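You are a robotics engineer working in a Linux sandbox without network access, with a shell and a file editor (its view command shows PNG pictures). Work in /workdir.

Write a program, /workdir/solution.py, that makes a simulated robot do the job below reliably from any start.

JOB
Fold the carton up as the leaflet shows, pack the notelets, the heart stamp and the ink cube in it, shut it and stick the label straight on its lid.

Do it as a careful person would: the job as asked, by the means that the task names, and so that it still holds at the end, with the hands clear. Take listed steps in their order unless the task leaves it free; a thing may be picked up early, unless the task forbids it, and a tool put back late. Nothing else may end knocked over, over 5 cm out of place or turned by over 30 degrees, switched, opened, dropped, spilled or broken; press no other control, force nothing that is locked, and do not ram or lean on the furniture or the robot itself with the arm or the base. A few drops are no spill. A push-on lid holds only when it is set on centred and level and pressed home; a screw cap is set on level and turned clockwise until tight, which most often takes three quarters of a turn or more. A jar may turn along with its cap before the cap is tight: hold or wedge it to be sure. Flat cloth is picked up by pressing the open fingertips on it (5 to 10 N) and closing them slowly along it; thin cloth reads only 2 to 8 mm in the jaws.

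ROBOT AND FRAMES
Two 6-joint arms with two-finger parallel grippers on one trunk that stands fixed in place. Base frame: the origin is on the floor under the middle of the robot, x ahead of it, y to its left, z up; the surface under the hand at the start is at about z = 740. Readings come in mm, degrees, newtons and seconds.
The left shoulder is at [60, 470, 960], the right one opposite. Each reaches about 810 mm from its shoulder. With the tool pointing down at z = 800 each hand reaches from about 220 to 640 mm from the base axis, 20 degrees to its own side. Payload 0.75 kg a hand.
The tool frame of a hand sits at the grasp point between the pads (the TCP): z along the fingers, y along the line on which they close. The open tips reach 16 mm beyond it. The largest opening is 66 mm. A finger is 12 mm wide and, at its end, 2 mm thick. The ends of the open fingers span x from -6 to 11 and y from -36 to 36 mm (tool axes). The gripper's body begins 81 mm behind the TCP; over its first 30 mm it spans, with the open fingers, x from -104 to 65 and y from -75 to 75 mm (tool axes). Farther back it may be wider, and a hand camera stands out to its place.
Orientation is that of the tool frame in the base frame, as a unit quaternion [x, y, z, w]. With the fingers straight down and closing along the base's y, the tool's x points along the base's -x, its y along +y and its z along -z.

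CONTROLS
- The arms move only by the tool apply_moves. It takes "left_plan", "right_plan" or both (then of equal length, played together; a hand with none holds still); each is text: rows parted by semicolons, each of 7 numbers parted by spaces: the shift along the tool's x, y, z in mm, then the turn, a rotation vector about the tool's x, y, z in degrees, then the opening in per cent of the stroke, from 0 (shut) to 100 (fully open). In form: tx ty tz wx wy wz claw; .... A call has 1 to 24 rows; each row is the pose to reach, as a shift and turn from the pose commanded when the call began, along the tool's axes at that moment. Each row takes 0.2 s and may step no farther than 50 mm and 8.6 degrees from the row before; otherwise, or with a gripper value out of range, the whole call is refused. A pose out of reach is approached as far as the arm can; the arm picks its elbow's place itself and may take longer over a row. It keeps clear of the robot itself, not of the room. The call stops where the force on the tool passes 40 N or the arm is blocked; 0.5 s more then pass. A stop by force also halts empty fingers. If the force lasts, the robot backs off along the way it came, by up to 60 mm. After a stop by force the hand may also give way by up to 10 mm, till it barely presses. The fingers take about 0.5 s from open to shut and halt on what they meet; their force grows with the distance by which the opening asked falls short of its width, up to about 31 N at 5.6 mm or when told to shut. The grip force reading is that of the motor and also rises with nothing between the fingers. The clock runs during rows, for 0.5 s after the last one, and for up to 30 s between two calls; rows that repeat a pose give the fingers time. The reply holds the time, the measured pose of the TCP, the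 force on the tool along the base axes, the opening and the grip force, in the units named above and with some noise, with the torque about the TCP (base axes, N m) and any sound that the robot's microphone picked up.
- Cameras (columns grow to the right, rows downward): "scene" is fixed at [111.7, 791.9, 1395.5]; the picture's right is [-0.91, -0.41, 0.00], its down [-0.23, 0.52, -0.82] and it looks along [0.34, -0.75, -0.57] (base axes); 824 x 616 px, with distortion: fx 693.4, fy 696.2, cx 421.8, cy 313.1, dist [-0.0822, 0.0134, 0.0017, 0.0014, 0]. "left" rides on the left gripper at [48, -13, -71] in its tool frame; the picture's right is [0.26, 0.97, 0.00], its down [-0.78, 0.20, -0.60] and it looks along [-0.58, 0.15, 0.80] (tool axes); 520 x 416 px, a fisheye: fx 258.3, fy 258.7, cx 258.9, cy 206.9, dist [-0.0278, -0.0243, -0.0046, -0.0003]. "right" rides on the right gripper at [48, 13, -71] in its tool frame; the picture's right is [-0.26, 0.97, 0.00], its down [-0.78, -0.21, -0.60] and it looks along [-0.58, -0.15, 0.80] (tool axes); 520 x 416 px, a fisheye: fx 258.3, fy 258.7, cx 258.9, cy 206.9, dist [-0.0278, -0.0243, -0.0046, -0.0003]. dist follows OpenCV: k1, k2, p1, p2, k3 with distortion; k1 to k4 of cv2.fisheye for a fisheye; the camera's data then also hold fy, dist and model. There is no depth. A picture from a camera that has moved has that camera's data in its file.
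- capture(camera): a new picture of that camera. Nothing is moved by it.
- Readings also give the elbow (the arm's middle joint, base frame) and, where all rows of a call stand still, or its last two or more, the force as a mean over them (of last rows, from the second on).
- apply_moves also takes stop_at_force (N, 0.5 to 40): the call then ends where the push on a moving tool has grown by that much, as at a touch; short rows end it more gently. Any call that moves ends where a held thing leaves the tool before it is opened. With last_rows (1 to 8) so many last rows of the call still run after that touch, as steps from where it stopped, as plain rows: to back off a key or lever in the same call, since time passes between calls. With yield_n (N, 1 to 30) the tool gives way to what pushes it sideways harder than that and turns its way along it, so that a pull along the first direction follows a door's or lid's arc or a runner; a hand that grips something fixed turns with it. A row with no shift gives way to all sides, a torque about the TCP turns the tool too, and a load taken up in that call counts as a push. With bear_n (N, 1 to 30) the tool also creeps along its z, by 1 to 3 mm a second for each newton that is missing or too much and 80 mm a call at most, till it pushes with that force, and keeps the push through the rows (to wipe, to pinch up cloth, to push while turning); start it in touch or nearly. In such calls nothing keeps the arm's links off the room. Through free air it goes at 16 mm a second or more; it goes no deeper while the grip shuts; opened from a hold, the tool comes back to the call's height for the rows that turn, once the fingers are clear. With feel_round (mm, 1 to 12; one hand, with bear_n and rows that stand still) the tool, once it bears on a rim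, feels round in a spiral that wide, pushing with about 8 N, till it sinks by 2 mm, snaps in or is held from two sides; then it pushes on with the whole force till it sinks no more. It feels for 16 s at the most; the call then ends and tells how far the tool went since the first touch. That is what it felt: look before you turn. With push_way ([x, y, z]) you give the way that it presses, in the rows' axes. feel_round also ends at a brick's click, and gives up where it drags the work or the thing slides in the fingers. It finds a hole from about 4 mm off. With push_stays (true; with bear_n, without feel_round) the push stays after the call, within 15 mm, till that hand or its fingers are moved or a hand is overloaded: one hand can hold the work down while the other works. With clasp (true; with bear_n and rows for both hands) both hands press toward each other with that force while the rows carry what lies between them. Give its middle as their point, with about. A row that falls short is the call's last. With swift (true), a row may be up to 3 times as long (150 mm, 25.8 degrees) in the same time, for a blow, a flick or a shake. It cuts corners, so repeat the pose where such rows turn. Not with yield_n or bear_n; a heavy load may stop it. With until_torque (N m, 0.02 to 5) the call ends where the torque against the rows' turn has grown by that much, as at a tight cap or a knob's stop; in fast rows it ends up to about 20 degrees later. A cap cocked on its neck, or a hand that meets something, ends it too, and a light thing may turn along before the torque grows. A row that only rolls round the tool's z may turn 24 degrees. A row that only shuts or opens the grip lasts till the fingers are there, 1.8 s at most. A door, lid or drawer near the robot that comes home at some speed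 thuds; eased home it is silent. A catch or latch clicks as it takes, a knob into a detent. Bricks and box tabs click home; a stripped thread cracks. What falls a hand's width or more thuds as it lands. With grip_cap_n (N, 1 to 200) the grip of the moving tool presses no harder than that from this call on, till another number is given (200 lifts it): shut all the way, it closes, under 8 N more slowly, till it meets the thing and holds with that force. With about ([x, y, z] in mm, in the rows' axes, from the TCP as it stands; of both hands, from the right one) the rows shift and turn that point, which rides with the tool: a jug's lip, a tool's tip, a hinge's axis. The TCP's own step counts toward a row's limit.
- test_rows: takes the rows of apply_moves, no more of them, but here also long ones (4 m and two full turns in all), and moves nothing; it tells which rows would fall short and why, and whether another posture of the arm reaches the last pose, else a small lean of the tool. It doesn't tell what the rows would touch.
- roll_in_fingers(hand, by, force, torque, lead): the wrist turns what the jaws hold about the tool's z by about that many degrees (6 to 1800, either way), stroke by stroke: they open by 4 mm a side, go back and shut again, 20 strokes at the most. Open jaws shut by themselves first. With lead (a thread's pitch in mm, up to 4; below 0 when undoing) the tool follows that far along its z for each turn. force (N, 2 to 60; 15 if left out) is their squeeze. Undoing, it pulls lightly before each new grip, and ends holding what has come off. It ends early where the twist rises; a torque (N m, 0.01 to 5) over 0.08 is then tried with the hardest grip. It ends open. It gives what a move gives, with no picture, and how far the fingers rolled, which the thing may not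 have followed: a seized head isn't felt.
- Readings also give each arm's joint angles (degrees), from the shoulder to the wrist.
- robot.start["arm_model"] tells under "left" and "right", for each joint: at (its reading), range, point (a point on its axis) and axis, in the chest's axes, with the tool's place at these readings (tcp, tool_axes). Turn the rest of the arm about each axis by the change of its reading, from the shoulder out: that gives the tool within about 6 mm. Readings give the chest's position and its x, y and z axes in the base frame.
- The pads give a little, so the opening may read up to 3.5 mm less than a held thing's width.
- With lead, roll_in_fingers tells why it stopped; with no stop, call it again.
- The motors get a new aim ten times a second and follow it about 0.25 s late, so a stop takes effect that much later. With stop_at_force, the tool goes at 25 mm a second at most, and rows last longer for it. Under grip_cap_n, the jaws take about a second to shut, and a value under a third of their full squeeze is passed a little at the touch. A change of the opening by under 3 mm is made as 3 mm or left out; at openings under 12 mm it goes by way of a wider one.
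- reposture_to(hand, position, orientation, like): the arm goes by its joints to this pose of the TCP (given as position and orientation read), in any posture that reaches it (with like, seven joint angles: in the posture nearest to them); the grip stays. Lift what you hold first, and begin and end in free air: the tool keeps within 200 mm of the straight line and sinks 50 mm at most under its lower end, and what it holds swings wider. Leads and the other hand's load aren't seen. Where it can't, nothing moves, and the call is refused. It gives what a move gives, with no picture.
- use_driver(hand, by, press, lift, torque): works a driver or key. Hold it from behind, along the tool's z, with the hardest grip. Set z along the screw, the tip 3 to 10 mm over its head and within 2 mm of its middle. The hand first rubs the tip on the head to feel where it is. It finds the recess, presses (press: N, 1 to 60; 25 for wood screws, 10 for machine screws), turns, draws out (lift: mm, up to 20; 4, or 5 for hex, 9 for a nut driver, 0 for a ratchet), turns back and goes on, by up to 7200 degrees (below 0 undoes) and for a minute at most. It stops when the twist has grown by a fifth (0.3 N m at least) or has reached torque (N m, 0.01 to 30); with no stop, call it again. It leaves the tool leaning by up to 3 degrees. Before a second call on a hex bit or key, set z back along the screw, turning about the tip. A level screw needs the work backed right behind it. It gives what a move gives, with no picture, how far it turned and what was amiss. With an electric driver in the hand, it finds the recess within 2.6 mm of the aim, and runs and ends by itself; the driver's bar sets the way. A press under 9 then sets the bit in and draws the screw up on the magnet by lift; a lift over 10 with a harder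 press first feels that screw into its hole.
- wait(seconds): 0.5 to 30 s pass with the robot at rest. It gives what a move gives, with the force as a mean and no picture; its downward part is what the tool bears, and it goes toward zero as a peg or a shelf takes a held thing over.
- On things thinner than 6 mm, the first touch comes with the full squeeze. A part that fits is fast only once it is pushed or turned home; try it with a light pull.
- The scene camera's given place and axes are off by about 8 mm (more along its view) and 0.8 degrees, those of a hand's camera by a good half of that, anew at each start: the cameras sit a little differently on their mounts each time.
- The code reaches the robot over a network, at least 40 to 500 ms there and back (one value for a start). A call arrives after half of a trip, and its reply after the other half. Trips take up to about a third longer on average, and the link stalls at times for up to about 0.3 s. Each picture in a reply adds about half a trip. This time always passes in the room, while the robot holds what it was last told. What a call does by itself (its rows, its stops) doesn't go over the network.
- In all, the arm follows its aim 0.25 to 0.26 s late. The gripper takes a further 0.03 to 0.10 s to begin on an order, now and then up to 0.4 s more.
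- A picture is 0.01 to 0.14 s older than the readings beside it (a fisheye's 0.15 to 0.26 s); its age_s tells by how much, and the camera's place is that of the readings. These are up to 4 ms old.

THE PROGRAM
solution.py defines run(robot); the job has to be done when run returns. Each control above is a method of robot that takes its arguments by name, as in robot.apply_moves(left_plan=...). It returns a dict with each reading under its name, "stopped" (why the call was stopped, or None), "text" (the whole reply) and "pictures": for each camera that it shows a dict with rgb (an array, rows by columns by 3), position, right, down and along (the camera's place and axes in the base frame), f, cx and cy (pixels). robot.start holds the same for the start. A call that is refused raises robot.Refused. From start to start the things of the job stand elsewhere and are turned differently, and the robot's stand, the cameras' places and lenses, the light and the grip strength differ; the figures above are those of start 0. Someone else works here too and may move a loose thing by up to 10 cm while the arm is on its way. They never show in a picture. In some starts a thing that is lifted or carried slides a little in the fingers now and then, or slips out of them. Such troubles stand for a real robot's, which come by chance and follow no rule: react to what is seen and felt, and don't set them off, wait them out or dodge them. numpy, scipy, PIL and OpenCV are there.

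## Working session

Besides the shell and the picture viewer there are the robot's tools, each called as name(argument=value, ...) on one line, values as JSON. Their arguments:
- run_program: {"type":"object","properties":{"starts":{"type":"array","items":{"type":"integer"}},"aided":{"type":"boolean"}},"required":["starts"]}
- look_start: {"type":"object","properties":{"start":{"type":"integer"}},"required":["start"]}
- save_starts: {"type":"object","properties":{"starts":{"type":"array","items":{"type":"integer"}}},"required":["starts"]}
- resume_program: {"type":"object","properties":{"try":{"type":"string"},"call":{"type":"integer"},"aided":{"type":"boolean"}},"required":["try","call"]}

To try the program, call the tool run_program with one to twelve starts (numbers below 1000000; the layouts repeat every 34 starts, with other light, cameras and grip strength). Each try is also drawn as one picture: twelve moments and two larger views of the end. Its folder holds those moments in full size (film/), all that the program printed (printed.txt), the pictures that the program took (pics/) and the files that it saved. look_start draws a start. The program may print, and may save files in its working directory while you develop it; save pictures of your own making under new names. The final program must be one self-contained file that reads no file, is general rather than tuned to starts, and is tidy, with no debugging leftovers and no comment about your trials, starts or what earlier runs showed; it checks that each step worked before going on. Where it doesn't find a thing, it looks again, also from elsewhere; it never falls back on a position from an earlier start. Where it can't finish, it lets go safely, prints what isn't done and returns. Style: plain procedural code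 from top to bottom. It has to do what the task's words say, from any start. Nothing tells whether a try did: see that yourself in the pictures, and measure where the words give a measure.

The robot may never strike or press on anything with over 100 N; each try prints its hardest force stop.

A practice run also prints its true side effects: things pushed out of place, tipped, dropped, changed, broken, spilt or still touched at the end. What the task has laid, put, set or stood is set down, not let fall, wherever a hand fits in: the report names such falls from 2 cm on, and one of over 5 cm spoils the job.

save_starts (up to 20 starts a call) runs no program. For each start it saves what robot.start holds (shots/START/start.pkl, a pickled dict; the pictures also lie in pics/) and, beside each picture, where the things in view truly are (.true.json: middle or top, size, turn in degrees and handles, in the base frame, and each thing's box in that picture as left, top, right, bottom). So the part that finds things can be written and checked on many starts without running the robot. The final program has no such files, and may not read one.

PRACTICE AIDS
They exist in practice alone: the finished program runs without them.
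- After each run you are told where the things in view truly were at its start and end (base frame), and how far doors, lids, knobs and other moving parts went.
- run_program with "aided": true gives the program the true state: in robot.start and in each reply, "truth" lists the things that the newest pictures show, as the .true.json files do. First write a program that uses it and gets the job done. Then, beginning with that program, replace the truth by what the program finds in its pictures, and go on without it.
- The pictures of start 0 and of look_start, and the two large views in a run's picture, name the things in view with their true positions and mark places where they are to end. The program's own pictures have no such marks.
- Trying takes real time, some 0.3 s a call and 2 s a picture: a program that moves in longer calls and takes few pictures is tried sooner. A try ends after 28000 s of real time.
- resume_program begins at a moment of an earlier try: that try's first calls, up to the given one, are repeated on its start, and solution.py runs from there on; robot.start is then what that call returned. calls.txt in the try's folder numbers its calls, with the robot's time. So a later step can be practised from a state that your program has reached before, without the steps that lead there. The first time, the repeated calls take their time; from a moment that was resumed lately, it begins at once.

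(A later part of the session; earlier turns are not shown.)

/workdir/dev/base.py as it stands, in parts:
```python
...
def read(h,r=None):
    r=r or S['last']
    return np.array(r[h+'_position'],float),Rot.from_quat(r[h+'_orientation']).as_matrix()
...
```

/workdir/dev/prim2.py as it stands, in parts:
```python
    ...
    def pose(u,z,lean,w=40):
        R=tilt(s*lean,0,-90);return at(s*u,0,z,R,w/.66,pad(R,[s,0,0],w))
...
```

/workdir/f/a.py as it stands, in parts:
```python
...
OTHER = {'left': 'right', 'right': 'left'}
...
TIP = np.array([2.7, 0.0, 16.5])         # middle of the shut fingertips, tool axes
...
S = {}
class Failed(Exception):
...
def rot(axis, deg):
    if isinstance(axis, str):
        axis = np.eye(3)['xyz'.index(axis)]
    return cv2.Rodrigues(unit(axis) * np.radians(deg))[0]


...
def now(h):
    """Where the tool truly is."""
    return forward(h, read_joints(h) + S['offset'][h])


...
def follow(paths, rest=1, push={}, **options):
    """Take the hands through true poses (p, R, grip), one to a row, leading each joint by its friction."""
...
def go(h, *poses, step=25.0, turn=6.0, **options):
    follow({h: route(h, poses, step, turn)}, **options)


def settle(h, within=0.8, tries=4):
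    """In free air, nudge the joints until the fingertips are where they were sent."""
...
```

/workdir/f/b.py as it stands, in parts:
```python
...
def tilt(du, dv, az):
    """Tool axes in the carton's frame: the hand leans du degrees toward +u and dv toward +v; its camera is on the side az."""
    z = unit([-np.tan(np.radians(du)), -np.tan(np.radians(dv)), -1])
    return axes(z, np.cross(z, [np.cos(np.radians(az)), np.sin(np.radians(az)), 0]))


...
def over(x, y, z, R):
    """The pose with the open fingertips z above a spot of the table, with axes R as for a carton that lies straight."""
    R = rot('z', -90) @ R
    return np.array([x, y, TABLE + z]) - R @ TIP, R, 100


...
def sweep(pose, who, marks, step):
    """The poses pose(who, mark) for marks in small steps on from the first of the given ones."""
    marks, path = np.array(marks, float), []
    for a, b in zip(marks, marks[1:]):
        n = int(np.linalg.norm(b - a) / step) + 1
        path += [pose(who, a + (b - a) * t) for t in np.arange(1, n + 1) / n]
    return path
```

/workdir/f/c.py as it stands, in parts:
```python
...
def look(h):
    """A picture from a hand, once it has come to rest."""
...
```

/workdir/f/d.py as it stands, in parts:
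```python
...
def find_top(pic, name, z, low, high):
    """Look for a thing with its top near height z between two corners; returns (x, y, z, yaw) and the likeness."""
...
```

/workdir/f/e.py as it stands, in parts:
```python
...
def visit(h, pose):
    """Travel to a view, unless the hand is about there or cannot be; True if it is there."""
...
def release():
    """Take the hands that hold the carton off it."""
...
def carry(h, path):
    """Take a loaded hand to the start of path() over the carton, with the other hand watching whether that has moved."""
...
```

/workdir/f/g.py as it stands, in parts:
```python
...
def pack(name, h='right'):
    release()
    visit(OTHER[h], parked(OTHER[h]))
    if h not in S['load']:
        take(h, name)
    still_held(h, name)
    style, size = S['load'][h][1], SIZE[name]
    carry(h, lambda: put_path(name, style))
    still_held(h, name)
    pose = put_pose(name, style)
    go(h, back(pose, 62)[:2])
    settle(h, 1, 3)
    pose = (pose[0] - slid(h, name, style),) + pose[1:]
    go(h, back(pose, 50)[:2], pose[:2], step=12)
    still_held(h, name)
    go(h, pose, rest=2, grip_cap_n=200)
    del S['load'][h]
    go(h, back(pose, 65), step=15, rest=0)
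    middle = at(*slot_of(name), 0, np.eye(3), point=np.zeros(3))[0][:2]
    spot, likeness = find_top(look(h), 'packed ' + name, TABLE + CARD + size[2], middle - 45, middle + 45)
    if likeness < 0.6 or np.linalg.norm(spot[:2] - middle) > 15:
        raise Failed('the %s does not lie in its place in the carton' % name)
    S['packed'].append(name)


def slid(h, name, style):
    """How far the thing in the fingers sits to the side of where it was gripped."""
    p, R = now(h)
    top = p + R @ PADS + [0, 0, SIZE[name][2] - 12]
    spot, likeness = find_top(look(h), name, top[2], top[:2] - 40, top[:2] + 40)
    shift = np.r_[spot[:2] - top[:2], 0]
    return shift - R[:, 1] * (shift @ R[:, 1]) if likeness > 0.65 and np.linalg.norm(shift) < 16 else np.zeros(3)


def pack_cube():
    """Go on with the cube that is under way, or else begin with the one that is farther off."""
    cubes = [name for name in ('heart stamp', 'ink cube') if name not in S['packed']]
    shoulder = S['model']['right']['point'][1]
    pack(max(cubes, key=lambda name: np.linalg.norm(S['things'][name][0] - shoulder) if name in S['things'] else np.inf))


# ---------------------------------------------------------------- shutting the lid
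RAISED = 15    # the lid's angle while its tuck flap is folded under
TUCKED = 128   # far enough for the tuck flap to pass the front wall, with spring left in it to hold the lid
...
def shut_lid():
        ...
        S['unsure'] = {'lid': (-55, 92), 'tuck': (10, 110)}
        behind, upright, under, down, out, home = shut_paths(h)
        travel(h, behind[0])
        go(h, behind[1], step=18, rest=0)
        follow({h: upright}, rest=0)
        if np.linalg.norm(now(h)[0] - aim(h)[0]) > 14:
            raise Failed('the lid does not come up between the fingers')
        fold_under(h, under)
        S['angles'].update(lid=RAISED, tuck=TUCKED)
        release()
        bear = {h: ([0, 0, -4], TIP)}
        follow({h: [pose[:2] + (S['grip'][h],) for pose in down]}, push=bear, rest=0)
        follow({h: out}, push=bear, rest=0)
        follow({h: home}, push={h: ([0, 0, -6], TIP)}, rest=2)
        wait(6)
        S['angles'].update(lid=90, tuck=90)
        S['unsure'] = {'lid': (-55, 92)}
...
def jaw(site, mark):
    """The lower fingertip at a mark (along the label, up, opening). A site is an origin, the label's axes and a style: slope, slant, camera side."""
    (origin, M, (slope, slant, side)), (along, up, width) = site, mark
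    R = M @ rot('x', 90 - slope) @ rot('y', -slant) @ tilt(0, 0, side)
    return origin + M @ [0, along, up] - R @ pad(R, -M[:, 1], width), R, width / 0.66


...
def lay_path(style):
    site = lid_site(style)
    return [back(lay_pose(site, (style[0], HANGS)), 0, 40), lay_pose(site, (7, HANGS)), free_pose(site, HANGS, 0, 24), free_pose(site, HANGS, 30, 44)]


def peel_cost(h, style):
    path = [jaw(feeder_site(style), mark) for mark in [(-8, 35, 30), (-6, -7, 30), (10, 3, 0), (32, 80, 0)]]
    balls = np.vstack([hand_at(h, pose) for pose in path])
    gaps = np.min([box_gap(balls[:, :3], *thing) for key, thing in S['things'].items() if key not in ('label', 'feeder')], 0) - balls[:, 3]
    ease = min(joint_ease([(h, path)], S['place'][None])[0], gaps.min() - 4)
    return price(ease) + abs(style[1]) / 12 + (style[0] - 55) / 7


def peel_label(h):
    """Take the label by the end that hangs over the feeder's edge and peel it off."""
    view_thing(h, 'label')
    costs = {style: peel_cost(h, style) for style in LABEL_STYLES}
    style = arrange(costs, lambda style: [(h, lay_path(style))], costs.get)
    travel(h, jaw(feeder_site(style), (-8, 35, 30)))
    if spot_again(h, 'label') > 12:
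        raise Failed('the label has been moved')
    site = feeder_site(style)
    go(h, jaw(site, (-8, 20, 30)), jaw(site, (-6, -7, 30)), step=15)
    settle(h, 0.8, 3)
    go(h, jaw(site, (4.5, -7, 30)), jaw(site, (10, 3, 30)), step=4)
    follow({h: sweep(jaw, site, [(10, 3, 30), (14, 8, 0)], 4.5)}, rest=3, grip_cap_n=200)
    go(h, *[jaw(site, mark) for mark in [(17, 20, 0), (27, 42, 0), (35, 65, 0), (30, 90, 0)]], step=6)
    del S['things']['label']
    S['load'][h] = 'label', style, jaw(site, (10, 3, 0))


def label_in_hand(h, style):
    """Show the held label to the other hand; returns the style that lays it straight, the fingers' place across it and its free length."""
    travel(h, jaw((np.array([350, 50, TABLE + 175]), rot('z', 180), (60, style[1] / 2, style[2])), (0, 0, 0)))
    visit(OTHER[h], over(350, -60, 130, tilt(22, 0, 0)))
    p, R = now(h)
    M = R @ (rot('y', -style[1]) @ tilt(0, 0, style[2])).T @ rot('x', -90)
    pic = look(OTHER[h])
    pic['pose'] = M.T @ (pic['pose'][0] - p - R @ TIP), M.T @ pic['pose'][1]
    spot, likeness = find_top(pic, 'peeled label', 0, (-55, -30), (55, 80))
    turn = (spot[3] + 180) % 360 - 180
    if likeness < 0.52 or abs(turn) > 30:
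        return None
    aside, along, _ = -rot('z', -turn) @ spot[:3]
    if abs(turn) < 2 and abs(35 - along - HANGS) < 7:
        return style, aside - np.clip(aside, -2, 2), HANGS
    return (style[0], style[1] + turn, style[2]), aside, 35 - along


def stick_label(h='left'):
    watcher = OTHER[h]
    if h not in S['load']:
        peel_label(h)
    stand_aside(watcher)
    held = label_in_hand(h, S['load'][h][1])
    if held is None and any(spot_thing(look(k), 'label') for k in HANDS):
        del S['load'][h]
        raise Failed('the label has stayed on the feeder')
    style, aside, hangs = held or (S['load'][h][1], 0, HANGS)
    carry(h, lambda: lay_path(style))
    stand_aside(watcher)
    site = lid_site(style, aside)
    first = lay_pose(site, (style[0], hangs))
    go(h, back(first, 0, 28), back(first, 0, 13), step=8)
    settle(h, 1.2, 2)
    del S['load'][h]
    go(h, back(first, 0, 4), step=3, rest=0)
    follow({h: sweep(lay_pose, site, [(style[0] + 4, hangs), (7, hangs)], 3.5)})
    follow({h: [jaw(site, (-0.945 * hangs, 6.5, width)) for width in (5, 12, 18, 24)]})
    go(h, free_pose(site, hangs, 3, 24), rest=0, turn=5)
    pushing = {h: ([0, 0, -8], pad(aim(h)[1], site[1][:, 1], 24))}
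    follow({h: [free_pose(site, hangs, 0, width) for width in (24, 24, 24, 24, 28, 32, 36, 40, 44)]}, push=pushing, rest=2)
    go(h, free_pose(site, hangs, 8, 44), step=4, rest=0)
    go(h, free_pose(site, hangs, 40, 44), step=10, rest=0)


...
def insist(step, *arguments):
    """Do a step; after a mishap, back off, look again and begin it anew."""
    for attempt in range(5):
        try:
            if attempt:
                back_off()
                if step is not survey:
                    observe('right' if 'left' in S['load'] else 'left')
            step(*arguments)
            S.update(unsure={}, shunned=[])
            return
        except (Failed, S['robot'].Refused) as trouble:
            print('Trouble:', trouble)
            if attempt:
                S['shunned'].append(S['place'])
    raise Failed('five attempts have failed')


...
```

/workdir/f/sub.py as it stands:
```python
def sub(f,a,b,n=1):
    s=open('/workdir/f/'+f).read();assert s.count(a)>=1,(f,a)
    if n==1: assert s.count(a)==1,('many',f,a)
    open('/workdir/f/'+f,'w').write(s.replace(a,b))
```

View /tmp/m.png

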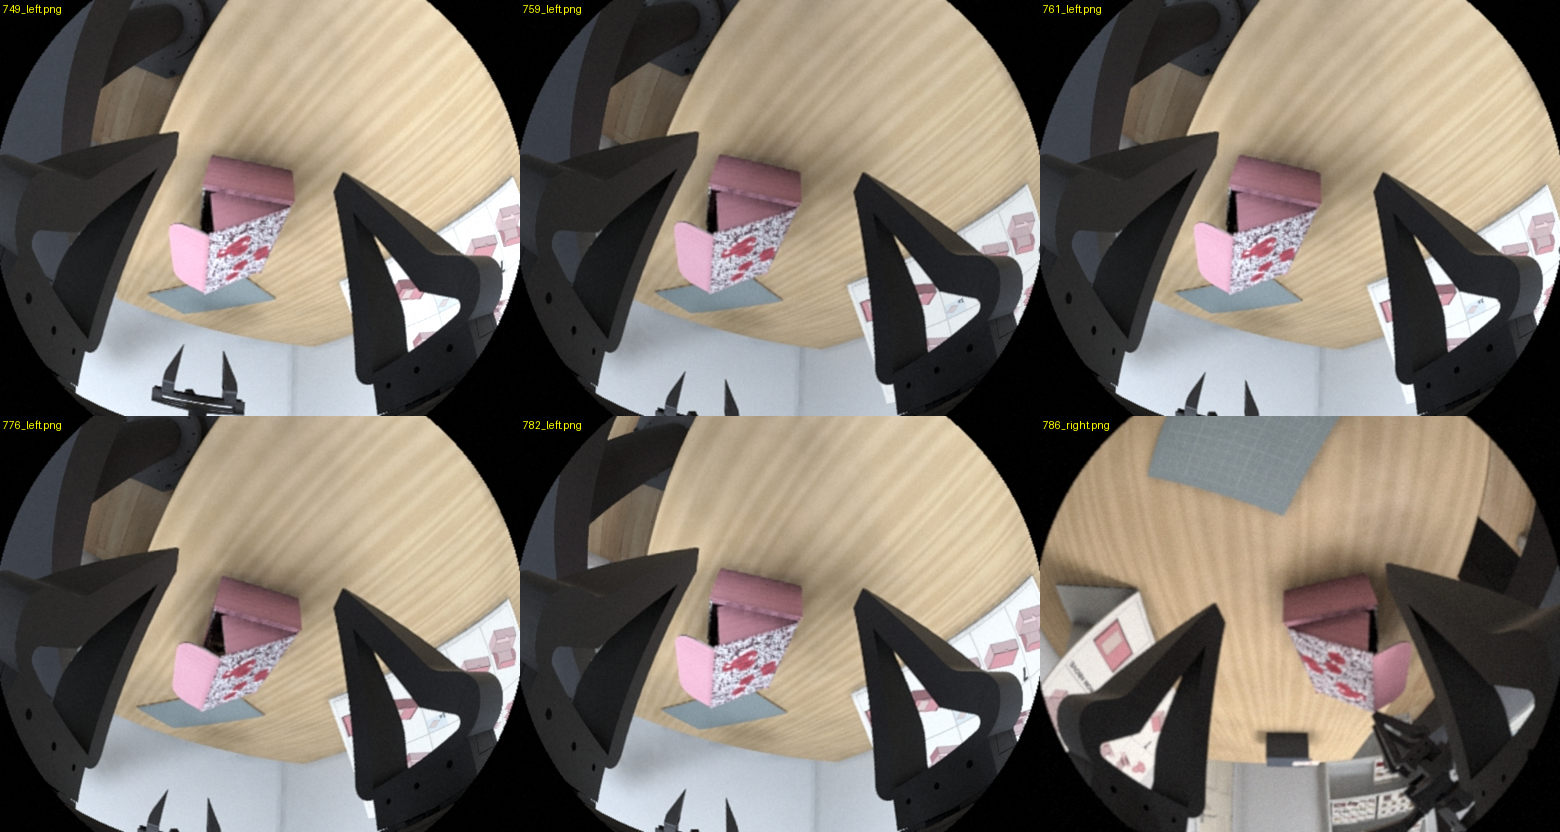

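```bash
cd /workdir/f; cat > /tmp/ed.py <<'E'
from sub import sub
sub('g.py', """        release()
        bear = {h: ([0, 0, -4], TIP)}
        follow({h: [pose[:2] + (S['grip'][h],) for pose in down]}, push=bear, rest=0)
""", """        bear, down = {h: ([0, 0, -3], TIP)}, [pose[:2] + (S['grip'][h],) for pose in down]
        follow({h: down[:3]}, push=bear, rest=0)
        release()
        follow({h: down[3:]}, push=bear, rest=0)
""")
sub('g.py', "S['angles'].update(lid=RAISED, tuck=TUCKED)", "S['angles'].update(lid=28, tuck=TUCKED)")
sub('g.py', """    go(h, jaw(site, (-8, 20, 30)), jaw(site, (-6, -7, 30)), step=15)
    settle(h, 0.8, 3)
    go(h, jaw(site, (4.5, -7, 30)), jaw(site, (10, 3, 30)), step=4)
    follow({h: sweep(jaw, site, [(10, 3, 30), (14, 8, 0)], 4.5)}, rest=3, grip_cap_n=200)
""", """    go(h, jaw(site, (-8, 20, 36)), jaw(site, (-7, -10, 36)), step=15)
    settle(h, 1.8, 2)
    go(h, jaw(site, (5, -10, 36)), jaw(site, (10, 2, 30)), step=4)
    follow({h: sweep(jaw, site, [(10, 2, 30), (14, 8, 0)], 4.5)}, rest=3, grip_cap_n=200)
""")
sub('g.py', "[(-8, 35, 30), (-6, -7, 30), (10, 3, 0), (32, 80, 0)]", "[(-8, 35, 30), (-7, -10, 36), (10, 3, 0), (32, 80, 0)]")
sub('g.py', """    del S['things']['label']
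    S['load'][h] = 'label'""", """    S['load'][h] = 'label'""")
s=open('g.py').read()
a=s.index("    visit(OTHER[h], over(350, -60, 130");b=s.index("    aside, along, _ = ")
s=s[:a]+'''    p, R = now(h)
    M = R @ (rot('y', -style[1]) @ tilt(0, 0, style[2])).T @ rot('x', -90)
    for x, z in ((350, 130), (330, 115), (370, 145)):
        visit(OTHER[h], over(x, -60, z, tilt(22, 0, 0)))
        pic = look(OTHER[h])
        pic['pose'] = M.T @ (pic['pose'][0] - p - R @ TIP), M.T @ pic['pose'][1]
        spot, likeness = find_top(pic, 'peeled label', 0, (-55, -30), (55, 80))
        turn = (spot[3] + 180) % 360 - 180
        if likeness > 0.55 and abs(turn) < 30:
            break
    else:
        del S['load'][h]
        raise Failed('the label is not in the fingers')
'''+s[b:]
a=s.index("    held = label_in_hand(");b=s.index("    carry(h, lambda: lay_path(style))")
s=s[:a]+"    style, aside, hangs = label_in_hand(h, S['load'][h][1])\n"+s[b:]
open('g.py','w').write(s)
E
PYTHONPATH=/workdir/f python3 /tmp/ed.py; sed -n '/^def peel_label/,/^def on_label/p' g.py
```

```text
def peel_label(h):
    """Take the label by the end that hangs over the feeder's edge and peel it off."""
    view_thing(h, 'label')
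    costs = {style: peel_cost(h, style) for style in LABEL_STYLES}
    style = arrange(costs, lambda style: [(h, lay_path(style))], costs.get)
    travel(h, jaw(feeder_site(style), (-8, 35, 30)))
    if spot_again(h, 'label') > 12:
        raise Failed('the label has been moved')
    site = feeder_site(style)
    go(h, jaw(site, (-8, 20, 36)), jaw(site, (-7, -10, 36)), step=15)
    settle(h, 1.8, 2)
    go(h, jaw(site, (5, -10, 36)), jaw(site, (10, 2, 30)), step=4)
    follow({h: sweep(jaw, site, [(10, 2, 30), (14, 8, 0)], 4.5)}, rest=3, grip_cap_n=200)
    go(h, *[jaw(site, mark) for mark in [(17, 20, 0), (27, 42, 0), (35, 65, 0), (30, 90, 0)]], step=6)
    S['load'][h] = 'label', style, jaw(site, (10, 3, 0))


def label_in_hand(h, style):
    """Show the held label to the other hand; returns the style that lays it straight, the fingers' place across it and its free length."""
    travel(h, jaw((np.array([350, 50, TABLE + 175]), rot('z', 180), (60, style[1] / 2, style[2])), (0, 0, 0)))
    p, R = now(h)
    M = R @ (rot('y', -style[1]) @ tilt(0, 0, style[2])).T @ rot('x', -90)
    for x, z in ((350, 130), (330, 115), (370, 145)):
        visit(OTHER[h], over(x, -60, z, tilt(22, 0, 0)))
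        pic = look(OTHER[h])
        pic['pose'] = M.T @ (pic['pose'][0] - p - R @ TIP), M.T @ pic['pose'][1]
        spot, likeness = find_top(pic, 'peeled label', 0, (-55, -30), (55, 80))
        turn = (spot[3] + 180) % 360 - 180
        if likeness > 0.55 and abs(turn) < 30:
            break
    else:
        del S['load'][h]
        raise Failed('the label is not in the fingers')
    aside, along, _ = -rot('z', -turn) @ spot[:3]
    if abs(turn) < 2 and abs(35 - along - HANGS) < 7:
        return style, aside - np.clip(aside, -2, 2), HANGS
    return (style[0], style[1] + turn, style[2]), aside, 35 - along


def stick_label(h='left'):
    watcher = OTHER[h]
    if h not in S['load']:
        peel_label(h)
    stand_aside(watcher)
    style, aside, hangs = label_in_hand(h, S['load'][h][1])
    carry(h, lambda: lay_path(style))
    stand_aside(watcher)
    site = lid_site(style, aside)
    first = lay_pose(site, (style[0], hangs))
    go(h, back(first, 0, 28), back(first, 0, 13), step=8)
    settle(h, 1.2, 2)
    del S['load'][h]
    go(h, back(first, 0, 4), step=3, rest=0)
    follow({h: sweep(lay_pose, site, [(style[0] + 4, hangs), (7, hangs)], 3.5)})
    follow({h: [jaw(site, (-0.945 * hangs, 6.5, width)) for width in (5, 12, 18, 24)]})
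    go(h, free_pose(site, hangs, 3, 24), rest=0, turn=5)
    pushing = {h: ([0, 0, -8], pad(aim(h)[1], site[1][:, 1], 24))}
    follow({h: [free_pose(site, hangs, 0, width) for width in (24, 24, 24, 24, 28, 32, 36, 40, 44)]}, push=pushing, rest=2)
    go(h, free_pose(site, hangs, 8, 44), step=4, rest=0)
    go(h, free_pose(site, hangs, 40, 44), step=10, rest=0)


def on_label(v, up, width, side):
```

```bash
cd /workdir/f; cat > /tmp/ed.py <<'E'
from sub import sub
sub('g.py', "((350, 130), (330, 115), (370, 145))", "((350, 130), (325, 115), (375, 145))")
sub('g.py', "except (Failed, S['robot'].Refused) as trouble:", "except (Failed, ValueError, S['robot'].Refused) as trouble:")
E
PYTHONPATH=/workdir/f python3 /tmp/ed.py; ./b "HIGH=140;TROUBLES[1]=99;QUIET=True"; time ./allmock 24 25 26 27 28 29 30 31 32 33 0 1
```

```text
24 drags 6  1178 calls 671 
25 drags 6  1165 calls 669 
26 drags 5  1151 calls 646 
27 drags 9  1252 calls 715 
28 drags 7  1174 calls 677 
29 drags 6  1177 calls 664 
30 drags 9  1222 calls 710 
31 drags 12  1334 calls 775 
32 drags 7  1187 calls 684 
33 drags 10  1291 calls 748 #1:6
0 drags 7  1174 calls 683 
1 drags 6  1176 calls 674 
real	1m57.316s
user	3m47.687s
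sys	0m4.050s
```

run_program(starts=[160,161,162,163,164,165,166,167,168,169,170,171], aided=false)

```text
start 160: the program ran to its end; ended at 1313 s after 697 calls; force stops 0; side effects: none; picture: runs/079_start160/film.png
truly, at the start (base frame, mm): carton middle [416.0, -32.0, 741.0], turned -114.0 degrees; notelets middle [508.0, -286.0, 755.0], turned 173.0 degrees; carton inside top [420.0, -34.0, 742.0], turned -114.0 degrees; heart stamp middle [481.0, -373.0, 757.0], turned 162.0 degrees; ink cube middle [481.0, -454.0, 755.0], turned 175.0 degrees; label middle [427.0, 351.0, 815.0], turned -114.0 degrees; carton left front ear middle [391.0, 81.0, 741.0], turned to -0.0 degrees (shut 90.0, open 0.0); carton front wall middle [352.0, -3.0, 741.0], turned to 0.0 degrees (shut 90.0, open 0.0); carton left outer wall middle [457.0, 60.0, 741.0], turned to -0.0 degrees (shut 90.0, open 0.0); carton left wall top middle [469.0, 85.0, 741.0], turned to -0.0 degrees (shut 90.0, open 0.0); carton left inner wall middle [480.0, 109.0, 741.0], turned to -0.0 degrees (shut 90.0, open 0.0); carton right front ear middle [315.0, -88.0, 741.0], turned to -0.0 degrees (shut 90.0, open 0.0); gift box parts board middle [492.0, -370.0, 743.0], turned 169.0 degrees; carton left back ear middle [517.0, 24.0, 741.0], turned to 0.0 degrees (shut 90.0, open 0.0); carton back wall middle [481.0, -61.0, 741.0], turned to -0.0 degrees (shut 90.0, open 0.0); carton right outer wall middle [374.0, -124.0, 741.0], turned to -0.0 degrees (shut 90.0, open 0.0)
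truly, at the end (base frame, mm): carton inside top [362.0, -6.0, 742.0], turned -70.0 degrees; label middle [364.0, -22.0, 790.0], turned -70.0 degrees; label feeder middle [471.0, 331.0, 777.0], turned -114.0 degrees; gift box parts board middle [491.0, -370.0, 743.0], turned 169.0 degrees; carton right wall top middle [384.0, -76.0, 791.0], turned to 89.2 degrees (shut 90.0, open 0.0); carton left wall top middle [333.0, 62.0, 791.0], turned to 87.2 degrees (shut 90.0, open 0.0); carton right outer wall middle [385.0, -78.0, 766.0], turned to 89.4 degrees (shut 90.0, open 0.0); carton left outer wall middle [332.0, 64.0, 766.0], turned to 89.5 degrees (shut 90.0, open 0.0); carton right lid wing middle [382.0, -71.0, 771.0], turned to 88.8 degrees (shut 90.0, open 0.0); carton left lid wing middle [335.0, 57.0, 771.0], turned to 88.8 degrees (shut 90.0, open 0.0); carton right inner wall middle [383.0, -74.0, 767.0], turned to 90.0 degrees (shut 90.0, open 0.0); carton left inner wall middle [334.0, 59.0, 767.0], turned to 91.9 degrees (shut 90.0, open 0.0); carton lid middle [358.0, -7.0, 789.0], turned to 91.4 degrees (shut 90.0, open 0.0); carton front wall middle [315.0, -23.0, 766.0], turned to 89.3 degrees (shut 90.0, open 0.0); carton tuck flap middle [317.0, -22.0, 765.0], turned to 88.0 degrees (shut 90.0, open 0.0); carton back wall middle [401.0, 9.0, 766.0], turned to 91.2 degrees (shut 90.0, open 0.0)
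truly, parts that move: carton left front ear turns from 90 (shut) to 0 (open) degrees: -0 at the start, -44.2 to 143.3 on the way, 89.4 at the end; carton front wall turns from 90 (shut) to 0 (open) degrees: 0 at the start, -1.4 to 158.2 on the way, 89.3 at the end; carton left outer wall turns from 90 (shut) to 0 (open) degrees: -0 at the start, -16.9 to 90.3 on the way, 89.5 at the end; carton left wall top turns from 90 (shut) to 0 (open) degrees: -0 at the start, -3 to 95.6 on the way, 87.2 at the end; carton left inner wall turns from 90 (shut) to 0 (open) degrees: -0 at the start, -0 to 106.6 on the way, 91.9 at the end; carton right front ear turns from 90 (shut) to 0 (open) degrees: -0 at the start, -44.7 to 139 on the way, 89.4 at the end; carton left back ear turns from 90 (shut) to 0 (open) degrees: 0 at the start, -66.4 to 146.7 on the way, 89.4 at the end; carton back wall turns from 90 (shut) to 0 (open) degrees: -0 at the start, -0 to 98.2 on the way, 91.2 at the end
end call 697 t 1313

start 161: the program ran to its end; ended at 1291 s after 748 calls; force stops 0; side effects: none; picture: runs/079_start161/film.png
truly, at the start (base frame, mm): carton middle [361.0, 59.0, 741.0], turned -99.0 degrees; notelets middle [378.0, -291.0, 755.0], turned -76.0 degrees; carton inside top [365.0, 59.0, 742.0], turned -99.0 degrees; heart stamp middle [468.0, -285.0, 757.0], turned -87.0 degrees; ink cube middle [544.0, -256.0, 755.0], turned -74.0 degrees; label middle [430.0, 328.0, 815.0], turned -79.0 degrees; gift box parts board middle [461.0, -276.0, 743.0], turned -80.0 degrees; carton left front ear middle [307.0, 162.0, 741.0], turned to -0.0 degrees (shut 90.0, open 0.0); carton left outer wall middle [377.0, 159.0, 741.0], turned to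 -0.0 degrees (shut 90.0, open 0.0); carton front wall middle [291.0, 70.0, 741.0], turned to 0.0 degrees (shut 90.0, open 0.0); carton left wall top middle [381.0, 186.0, 741.0], turned to -0.0 degrees (shut 90.0, open 0.0); carton right inner wall middle [337.0, -94.0, 741.0], turned to -0.0 degrees (shut 90.0, open 0.0); carton left back ear middle [444.0, 141.0, 741.0], turned to 0.0 degrees (shut 90.0, open 0.0); carton left inner wall middle [385.0, 212.0, 741.0], turned to -0.0 degrees (shut 90.0, open 0.0); carton back wall middle [431.0, 48.0, 741.0], turned to -0.0 degrees (shut 90.0, open 0.0); carton right wall top middle [341.0, -67.0, 741.0], turned to -0.0 degrees (shut 90.0, open 0.0)
truly, at the end (base frame, mm): carton inside top [395.0, 33.0, 742.0], turned -99.0 degrees; label middle [387.0, 14.0, 790.0], turned -99.0 degrees; label feeder middle [477.0, 337.0, 777.0], turned -79.0 degrees; gift box parts board middle [461.0, -276.0, 743.0], turned -80.0 degrees; carton left wall top middle [403.0, 107.0, 791.0], turned to 92.4 degrees (shut 90.0, open 0.0); carton left outer wall middle [403.0, 109.0, 766.0], turned to 89.5 degrees (shut 90.0, open 0.0); carton left lid wing middle [402.0, 101.0, 771.0], turned to 88.7 degrees (shut 90.0, open 0.0); carton left inner wall middle [402.0, 104.0, 767.0], turned to 86.8 degrees (shut 90.0, open 0.0); carton right wall top middle [379.0, -39.0, 791.0], turned to 87.0 degrees (shut 90.0, open 0.0); carton lid middle [391.0, 34.0, 789.0], turned to 91.1 degrees (shut 90.0, open 0.0); carton front wall middle [345.0, 41.0, 766.0], turned to 89.3 degrees (shut 90.0, open 0.0); carton tuck flap middle [347.0, 41.0, 766.0], turned to 88.4 degrees (shut 90.0, open 0.0); carton right outer wall middle [379.0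, -41.0, 766.0], turned to 89.5 degrees (shut 90.0, open 0.0); carton right lid wing middle [380.0, -33.0, 771.0], turned to 88.8 degrees (shut 90.0, open 0.0); carton right inner wall middle [380.0, -36.0, 767.0], turned to 92.2 degrees (shut 90.0, open 0.0); carton back wall middle [436.0, 27.0, 766.0], turned to 91.2 degrees (shut 90.0, open 0.0)
truly, parts that move: carton left front ear turns from 90 (shut) to 0 (open) degrees: -0 at the start, -39.5 to 141.5 on the way, 89.4 at the end; carton left outer wall turns from 90 (shut) to 0 (open) degrees: -0 at the start, -11.7 to 90.6 on the way, 89.5 at the end; carton front wall turns from 90 (shut) to 0 (open) degrees: 0 at the start, -1 to 156.7 on the way, 89.3 at the end; carton left wall top turns from 90 (shut) to 0 (open) degrees: -0 at the start, -2.5 to 102.8 on the way, 92.4 at the end; carton right inner wall turns from 90 (shut) to 0 (open) degrees: -0 at the start, -0 to 111.3 on the way, 92.2 at the end; carton left back ear turns from 90 (shut) to 0 (open) degrees: 0 at the start, -73.2 to 148 on the way, 89.4 at the end; carton left inner wall turns from 90 (shut) to 0 (open) degrees: -0 at the start, -0 to 105.9 on the way, 86.8 at the end; carton back wall turns from 90 (shut) to 0 (open) degrees: -0 at the start, -0 to 99.6 on the way, 91.2 at the end
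end call 748 t 1291

start 162: the program ran to its end; ended at 1283 s after 712 calls; force stops 0; side effects: none; picture: runs/079_start162/film.png
truly, at the start (base frame, mm): carton middle [403.0, 61.0, 741.0], turned -115.0 degrees; notelets middle [562.0, -295.0, 755.0], turned -90.0 degrees; carton inside top [407.0, 59.0, 742.0], turned -115.0 degrees; heart stamp middle [651.0, -312.0, 757.0], turned -101.0 degrees; ink cube middle [732.0, -302.0, 755.0], turned -88.0 degrees; label middle [477.0, 402.0, 815.0], turned -92.0 degrees; carton front wall middle [339.0, 91.0, 741.0], turned to 0.0 degrees (shut 90.0, open 0.0); carton right front ear middle [301.0, 6.0, 741.0], turned to -0.0 degrees (shut 90.0, open 0.0); carton left front ear middle [380.0, 174.0, 741.0], turned to -0.0 degrees (shut 90.0, open 0.0); carton right inner wall middle [337.0, -79.0, 741.0], turned to -0.0 degrees (shut 90.0, open 0.0); carton right outer wall middle [360.0, -30.0, 741.0], turned to -0.0 degrees (shut 90.0, open 0.0); carton left outer wall middle [446.0, 152.0, 741.0], turned to -0.0 degrees (shut 90.0, open 0.0); carton right wall top middle [348.0, -55.0, 741.0], turned to -0.0 degrees (shut 90.0, open 0.0); carton back wall middle [467.0, 31.0, 741.0], turned to -0.0 degrees (shut 90.0, open 0.0); carton right back ear middle [426.0, -53.0, 741.0], turned to 0.0 degrees (shut 90.0, open 0.0); carton left wall top middle [458.0, 177.0, 741.0], turned to -0.0 degrees (shut 90.0, open 0.0)
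truly, at the end (base frame, mm): carton inside top [391.0, 21.0, 742.0], turned -65.0 degrees; label middle [397.0, -1.0, 790.0], turned -64.0 degrees; label feeder middle [525.0, 400.0, 777.0], turned -92.0 degrees; carton left wall top middle [356.0, 86.0, 791.0], turned to 87.7 degrees (shut 90.0, open 0.0); carton left outer wall middle [355.0, 88.0, 766.0], turned to 89.5 degrees (shut 90.0, open 0.0); carton left lid wing middle [358.0, 80.0, 771.0], turned to 88.8 degrees (shut 90.0, open 0.0); carton left inner wall middle [357.0, 83.0, 767.0], turned to 91.5 degrees (shut 90.0, open 0.0); carton right wall top middle [418.0, -48.0, 791.0], turned to 88.5 degrees (shut 90.0, open 0.0); carton right outer wall middle [419.0, -50.0, 766.0], turned to 89.4 degrees (shut 90.0, open 0.0); carton right lid wing middle [416.0, -43.0, 771.0], turned to 88.8 degrees (shut 90.0, open 0.0); carton right inner wall middle [417.0, -45.0, 767.0], turned to 90.6 degrees (shut 90.0, open 0.0); carton lid middle [387.0, 19.0, 789.0], turned to 91.4 degrees (shut 90.0, open 0.0); carton back wall middle [428.0, 38.0, 766.0], turned to 91.2 degrees (shut 90.0, open 0.0); carton front wall middle [345.0, -1.0, 766.0], turned to 89.3 degrees (shut 90.0, open 0.0); carton tuck flap middle [347.0, 0.0, 765.0], turned to 88.1 degrees (shut 90.0, open 0.0); gift box parts board middle [647.0, -301.0, 743.0], turned -94.0 degrees
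truly, parts that move: carton front wall turns from 90 (shut) to 0 (open) degrees: 0 at the start, -1 to 157.1 on the way, 89.3 at the end; carton right front ear turns from 90 (shut) to 0 (open) degrees: -0 at the start, -40.7 to 142.9 on the way, 89.4 at the end; carton left front ear turns from 90 (shut) to 0 (open) degrees: -0 at the start, -40.1 to 143.9 on the way, 89.4 at the end; carton right inner wall turns from 90 (shut) to 0 (open) degrees: -0 at the start, -0 to 109.3 on the way, 90.6 at the end; carton right outer wall turns from 90 (shut) to 0 (open) degrees: -0 at the start, -9.7 to 90.5 on the way, 89.4 at the end; carton left outer wall turns from 90 (shut) to 0 (open) degrees: -0 at the start, -14.2 to 90.5 on the way, 89.5 at the end; carton right wall top turns from 90 (shut) to 0 (open) degrees: -0 at the start, -2.7 to 102.9 on the way, 88.5 at the end; carton back wall turns from 90 (shut) to 0 (open) degrees: -0 at the start, -0 to 97.1 on the way, 91.2 at the end
end call 712 t 1283

start 163: the program ran to its end; ended at 1387 s after 805 calls; force stops 0; side effects: none; picture: runs/079_start163/film.png
truly, at the start (base frame, mm): carton middle [319.0, -16.0, 741.0], turned -95.0 degrees; notelets middle [455.0, -362.0, 755.0], turned 137.0 degrees; carton inside top [323.0, -16.0, 742.0], turned -95.0 degrees; heart stamp middle [382.0, -417.0, 757.0], turned 126.0 degrees; ink cube middle [335.0, -483.0, 755.0], turned 139.0 degrees; label middle [325.0, 280.0, 815.0], turned -103.0 degrees; carton left outer wall middle [328.0, 85.0, 741.0], turned to -0.0 degrees (shut 90.0, open 0.0); carton left back ear middle [396.0, 70.0, 741.0], turned to 0.0 degrees (shut 90.0, open 0.0); carton back wall middle [389.0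, -23.0, 741.0], turned to -0.0 degrees (shut 90.0, open 0.0); carton left wall top middle [330.0, 112.0, 741.0], turned to -0.0 degrees (shut 90.0, open 0.0); carton left inner wall middle [333.0, 138.0, 741.0], turned to -0.0 degrees (shut 90.0, open 0.0); carton left front ear middle [258.0, 83.0, 741.0], turned to -0.0 degrees (shut 90.0, open 0.0); carton front wall middle [248.0, -10.0, 741.0], turned to 0.0 degrees (shut 90.0, open 0.0); carton left lid wing middle [468.0, 56.0, 741.0], turned to 0.0 degrees (shut 90.0, open 0.0); carton lid middle [459.0, -29.0, 741.0], turned to -0.0 degrees (shut 90.0, open 0.0); carton right back ear middle [379.0, -115.0, 741.0], turned to 0.0 degrees (shut 90.0, open 0.0)
truly, at the end (base frame, mm): carton inside top [392.0, 41.0, 742.0], turned -71.0 degrees; label middle [395.0, 24.0, 790.0], turned -70.0 degrees; label feeder middle [372.0, 269.0, 777.0], turned -103.0 degrees; carton left wall top middle [364.0, 110.0, 791.0], turned to 88.5 degrees (shut 90.0, open 0.0); gift box parts board middle [393.0, -421.0, 743.0], turned 133.0 degrees; carton left outer wall middle [364.0, 112.0, 766.0], turned to 89.4 degrees (shut 90.0, open 0.0); carton left lid wing middle [366.0, 104.0, 771.0], turned to 88.8 degrees (shut 90.0, open 0.0); carton left inner wall middle [365.0, 107.0, 767.0], turned to 90.7 degrees (shut 90.0, open 0.0); carton lid middle [388.0, 40.0, 789.0], turned to 91.4 degrees (shut 90.0, open 0.0); carton back wall middle [431.0, 55.0, 766.0], turned to 91.2 degrees (shut 90.0, open 0.0); carton right wall top middle [412.0, -30.0, 791.0], turned to 88.2 degrees (shut 90.0, open 0.0); carton tuck flap middle [346.0, 26.0, 765.0], turned to 88.0 degrees (shut 90.0, open 0.0); carton front wall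 middle [344.0, 25.0, 766.0], turned to 89.3 degrees (shut 90.0, open 0.0); carton right outer wall middle [412.0, -32.0, 766.0], turned to 89.4 degrees (shut 90.0, open 0.0); carton right lid wing middle [410.0, -24.0, 771.0], turned to 88.8 degrees (shut 90.0, open 0.0); carton right inner wall middle [411.0, -27.0, 767.0], turned to 90.9 degrees (shut 90.0, open 0.0)
truly, parts that move: carton left outer wall turns from 90 (shut) to 0 (open) degrees: -0 at the start, -13.2 to 90.5 on the way, 89.4 at the end; carton left back ear turns from 90 (shut) to 0 (open) degrees: 0 at the start, -71.6 to 146.7 on the way, 89.4 at the end; carton back wall turns from 90 (shut) to 0 (open) degrees: -0 at the start, -1 to 97.7 on the way, 91.2 at the end; carton left wall top turns from 90 (shut) to 0 (open) degrees: -0 at the start, -0.9 to 92.9 on the way, 88.5 at the end; carton left inner wall turns from 90 (shut) to 0 (open) degrees: -0 at the start, -0 to 108.4 on the way, 90.7 at the end; carton left front ear turns from 90 (shut) to 0 (open) degrees: -0 at the start, -38.7 to 139.1 on the way, 89.4 at the end; carton front wall turns from 90 (shut) to 0 (open) degrees: 0 at the start, -0.9 to 156.7 on the way, 89.3 at the end; carton left lid wing turns from 90 (shut) to 0 (open) degrees: 0 at the start, -1.3 to 146.1 on the way, 88.8 at the end
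end call 804 t 1387

start 164: the program ran to its end; ended at 1714 s after 890 calls; force stops 0; side effects: none; picture: runs/079_start164/film.png
truly, at the start (base frame, mm): carton middle [359.0, 87.0, 741.0], turned -92.0 degrees; notelets middle [430.0, -310.0, 755.0], turned -59.0 degrees; carton inside top [363.0, 86.0, 742.0], turned -92.0 degrees; heart stamp middle [514.0, -278.0, 757.0], turned -70.0 degrees; ink cube middle [579.0, -228.0, 755.0], turned -57.0 degrees; label middle [383.0, 363.0, 815.0], turned -93.0 degrees; carton left front ear middle [293.0, 182.0, 741.0], turned to -0.0 degrees (shut 90.0, open 0.0); carton left outer wall middle [362.0, 188.0, 741.0], turned to -0.0 degrees (shut 90.0, open 0.0); carton front wall middle [289.0, 89.0, 741.0], turned to 0.0 degrees (shut 90.0, open 0.0); carton left wall top middle [363.0, 215.0, 741.0], turned to -0.0 degrees (shut 90.0, open 0.0); carton left inner wall middle [364.0, 241.0, 741.0], turned to -0.0 degrees (shut 90.0, open 0.0); carton left back ear middle [431.0, 177.0, 741.0], turned to 0.0 degrees (shut 90.0, open 0.0); carton right inner wall middle [354.0, -68.0, 741.0], turned to -0.0 degrees (shut 90.0, open 0.0); carton back wall middle [430.0, 84.0, 741.0], turned to -0.0 degrees (shut 90.0, open 0.0); gift box parts board middle [505.0, -271.0, 743.0], turned -63.0 degrees; carton right wall top middle [355.0, -42.0, 741.0], turned to -0.0 degrees (shut 90.0, open 0.0)
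truly, at the end (base frame, mm): carton middle [328.0, 62.0, 741.0], turned -64.0 degrees; notelets middle [323.0, 90.0, 751.0], turned 120.0 degrees; carton inside top [331.0, 64.0, 742.0], turned -64.0 degrees; heart stamp middle [326.0, 29.0, 753.0], turned 25.0 degrees; ink cube middle [360.0, 48.0, 751.0], turned 26.0 degrees; label middle [383.0, 363.0, 815.0], turned -93.0 degrees; carton left lid wing middle [321.0, 137.0, 837.0], turned to 81.5 degrees (shut 90.0, open 0.0); label feeder middle [431.0, 361.0, 777.0], turned -93.0 degrees; carton tuck flap middle [347.0, 72.0, 882.0], turned to 84.8 degrees (shut 90.0, open 0.0); carton lid middle [368.0, 82.0, 836.0], turned to 0.7 degrees (shut 90.0, open 0.0); carton left wall top middle [295.0, 129.0, 791.0], turned to 88.4 degrees (shut 90.0, open 0.0); carton left back ear middle [319.0, 140.0, 764.0], turned to 89.4 degrees (shut 90.0, open 0.0); carton left outer wall middle [294.0, 131.0, 766.0], turned to 89.4 degrees (shut 90.0, open 0.0); carton left inner wall middle [297.0, 126.0, 767.0], turned to 90.8 degrees (shut 90.0, open 0.0); gift box parts board middle [505.0, -271.0, 743.0], turned -63.0 degrees; carton back wall middle [369.0, 83.0, 766.0], turned to 90.6 degrees (shut 90.0, open 0.0)
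truly, parts that move: carton left front ear turns from 90 (shut) to 0 (open) degrees: -0 at the start, -42.8 to 142.4 on the way, 89.4 at the end; carton left outer wall turns from 90 (shut) to 0 (open) degrees: -0 at the start, -12.9 to 90.5 on the way, 89.4 at the end; carton front wall turns from 90 (shut) to 0 (open) degrees: 0 at the start, -1 to 157.4 on the way, 89.5 at the end; carton left wall top turns from 90 (shut) to 0 (open) degrees: -0 at the start, -2.2 to 98.7 on the way, 88.4 at the end; carton left inner wall turns from 90 (shut) to 0 (open) degrees: -0 at the start, -0 to 108.2 on the way, 90.8 at the end; carton left back ear turns from 90 (shut) to 0 (open) degrees: 0 at the start, -74.6 to 147.6 on the way, 89.4 at the end; carton right inner wall turns from 90 (shut) to 0 (open) degrees: -0 at the start, -0 to 106.7 on the way, 83.5 at the end; carton back wall turns from 90 (shut) to 0 (open) degrees: -0 at the start, -0 to 96.9 on the way, 90.6 at the end
Trouble: the lid does not stay shut
Trouble: the lid does not stay shut
Trouble: the lid does not stay shut
Trouble: the lid does not stay shut
Trouble: the lid does not stay shut
Not done: shutting the lid; sticking the label on; pressing the label down
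end call 890 t 1714

start 165: the program ran to its end; ended at 1314 s after 713 calls; force stops 0; side effects: none; picture: runs/079_start165/film.png
truly, at the start (base frame, mm): carton middle [436.0, -126.0, 741.0], turned -106.0 degrees; notelets middle [468.0, -461.0, 755.0], turned -84.0 degrees; carton inside top [440.0, -127.0, 742.0], turned -106.0 degrees; heart stamp middle [558.0, -468.0, 757.0], turned -95.0 degrees; ink cube middle [637.0, -450.0, 755.0], turned -82.0 degrees; label middle [441.0, 240.0, 815.0], turned -77.0 degrees; carton left front ear middle [395.0, -18.0, 741.0], turned to -0.0 degrees (shut 90.0, open 0.0); carton front wall middle [368.0, -107.0, 741.0], turned to 0.0 degrees (shut 90.0, open 0.0); carton left outer wall middle [464.0, -29.0, 741.0], turned to -0.0 degrees (shut 90.0, open 0.0); carton right inner wall middle [394.0, -275.0, 741.0], turned to -0.0 degrees (shut 90.0, open 0.0); carton right front ear middle [344.0, -197.0, 741.0], turned to -0.0 degrees (shut 90.0, open 0.0); carton left wall top middle [471.0, -3.0, 741.0], turned to -0.0 degrees (shut 90.0, open 0.0); carton left inner wall middle [478.0, 23.0, 741.0], turned to -0.0 degrees (shut 90.0, open 0.0); carton right wall top middle [401.0, -250.0, 741.0], turned to -0.0 degrees (shut 90.0, open 0.0); gift box parts board middle [553.0, -458.0, 743.0], turned -88.0 degrees; carton right outer wall middle [409.0, -223.0, 741.0], turned to -0.0 degrees (shut 90.0, open 0.0)
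truly, at the end (base frame, mm): carton inside top [380.0, 62.0, 742.0], turned -67.0 degrees; label middle [386.0, 45.0, 790.0], turned -67.0 degrees; label feeder middle [488.0, 251.0, 777.0], turned -77.0 degrees; carton left wall top middle [348.0, 129.0, 791.0], turned to 85.9 degrees (shut 90.0, open 0.0); carton left outer wall middle [347.0, 131.0, 766.0], turned to 89.5 degrees (shut 90.0, open 0.0); carton left lid wing middle [350.0, 123.0, 771.0], turned to 88.8 degrees (shut 90.0, open 0.0); carton left inner wall middle [349.0, 126.0, 767.0], turned to 93.2 degrees (shut 90.0, open 0.0); carton lid middle [377.0, 61.0, 789.0], turned to 91.4 degrees (shut 90.0, open 0.0); carton back wall middle [418.0, 79.0, 766.0], turned to 91.2 degrees (shut 90.0, open 0.0); carton tuck flap middle [336.0, 43.0, 765.0], turned to 88.0 degrees (shut 90.0, open 0.0); carton front wall middle [334.0, 43.0, 766.0], turned to 89.3 degrees (shut 90.0, open 0.0); gift box parts board middle [553.0, -458.0, 743.0], turned -88.0 degrees; carton right wall top middle [406.0, -7.0, 791.0], turned to 88.5 degrees (shut 90.0, open 0.0); carton right outer wall middle [406.0, -9.0, 766.0], turned to 89.4 degrees (shut 90.0, open 0.0); carton right lid wing middle [403.0, -2.0, 771.0], turned to 88.8 degrees (shut 90.0, open 0.0); carton right inner wall middle [404.0, -4.0, 767.0], turned to 90.7 degrees (shut 90.0, open 0.0)
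truly, parts that move: carton left front ear turns from 90 (shut) to 0 (open) degrees: -0 at the start, -37.9 to 140.6 on the way, 89.4 at the end; carton front wall turns from 90 (shut) to 0 (open) degrees: 0 at the start, -1.7 to 156.3 on the way, 89.3 at the end; carton left outer wall turns from 90 (shut) to 0 (open) degrees: -0 at the start, -11.3 to 90.6 on the way, 89.5 at the end; carton right inner wall turns from 90 (shut) to 0 (open) degrees: -0 at the start, -0 to 109.8 on the way, 90.7 at the end; carton right front ear turns from 90 (shut) to 0 (open) degrees: -0 at the start, -38.6 to 143.7 on the way, 89.4 at the end; carton left wall top turns from 90 (shut) to 0 (open) degrees: -0 at the start, -1 to 91.6 on the way, 85.9 at the end; carton left inner wall turns from 90 (shut) to 0 (open) degrees: -0 at the start, -0 to 108.1 on the way, 93.2 at the end; carton right wall top turns from 90 (shut) to 0 (open) degrees: -0 at the start, -1.1 to 102.7 on the way, 88.5 at the end
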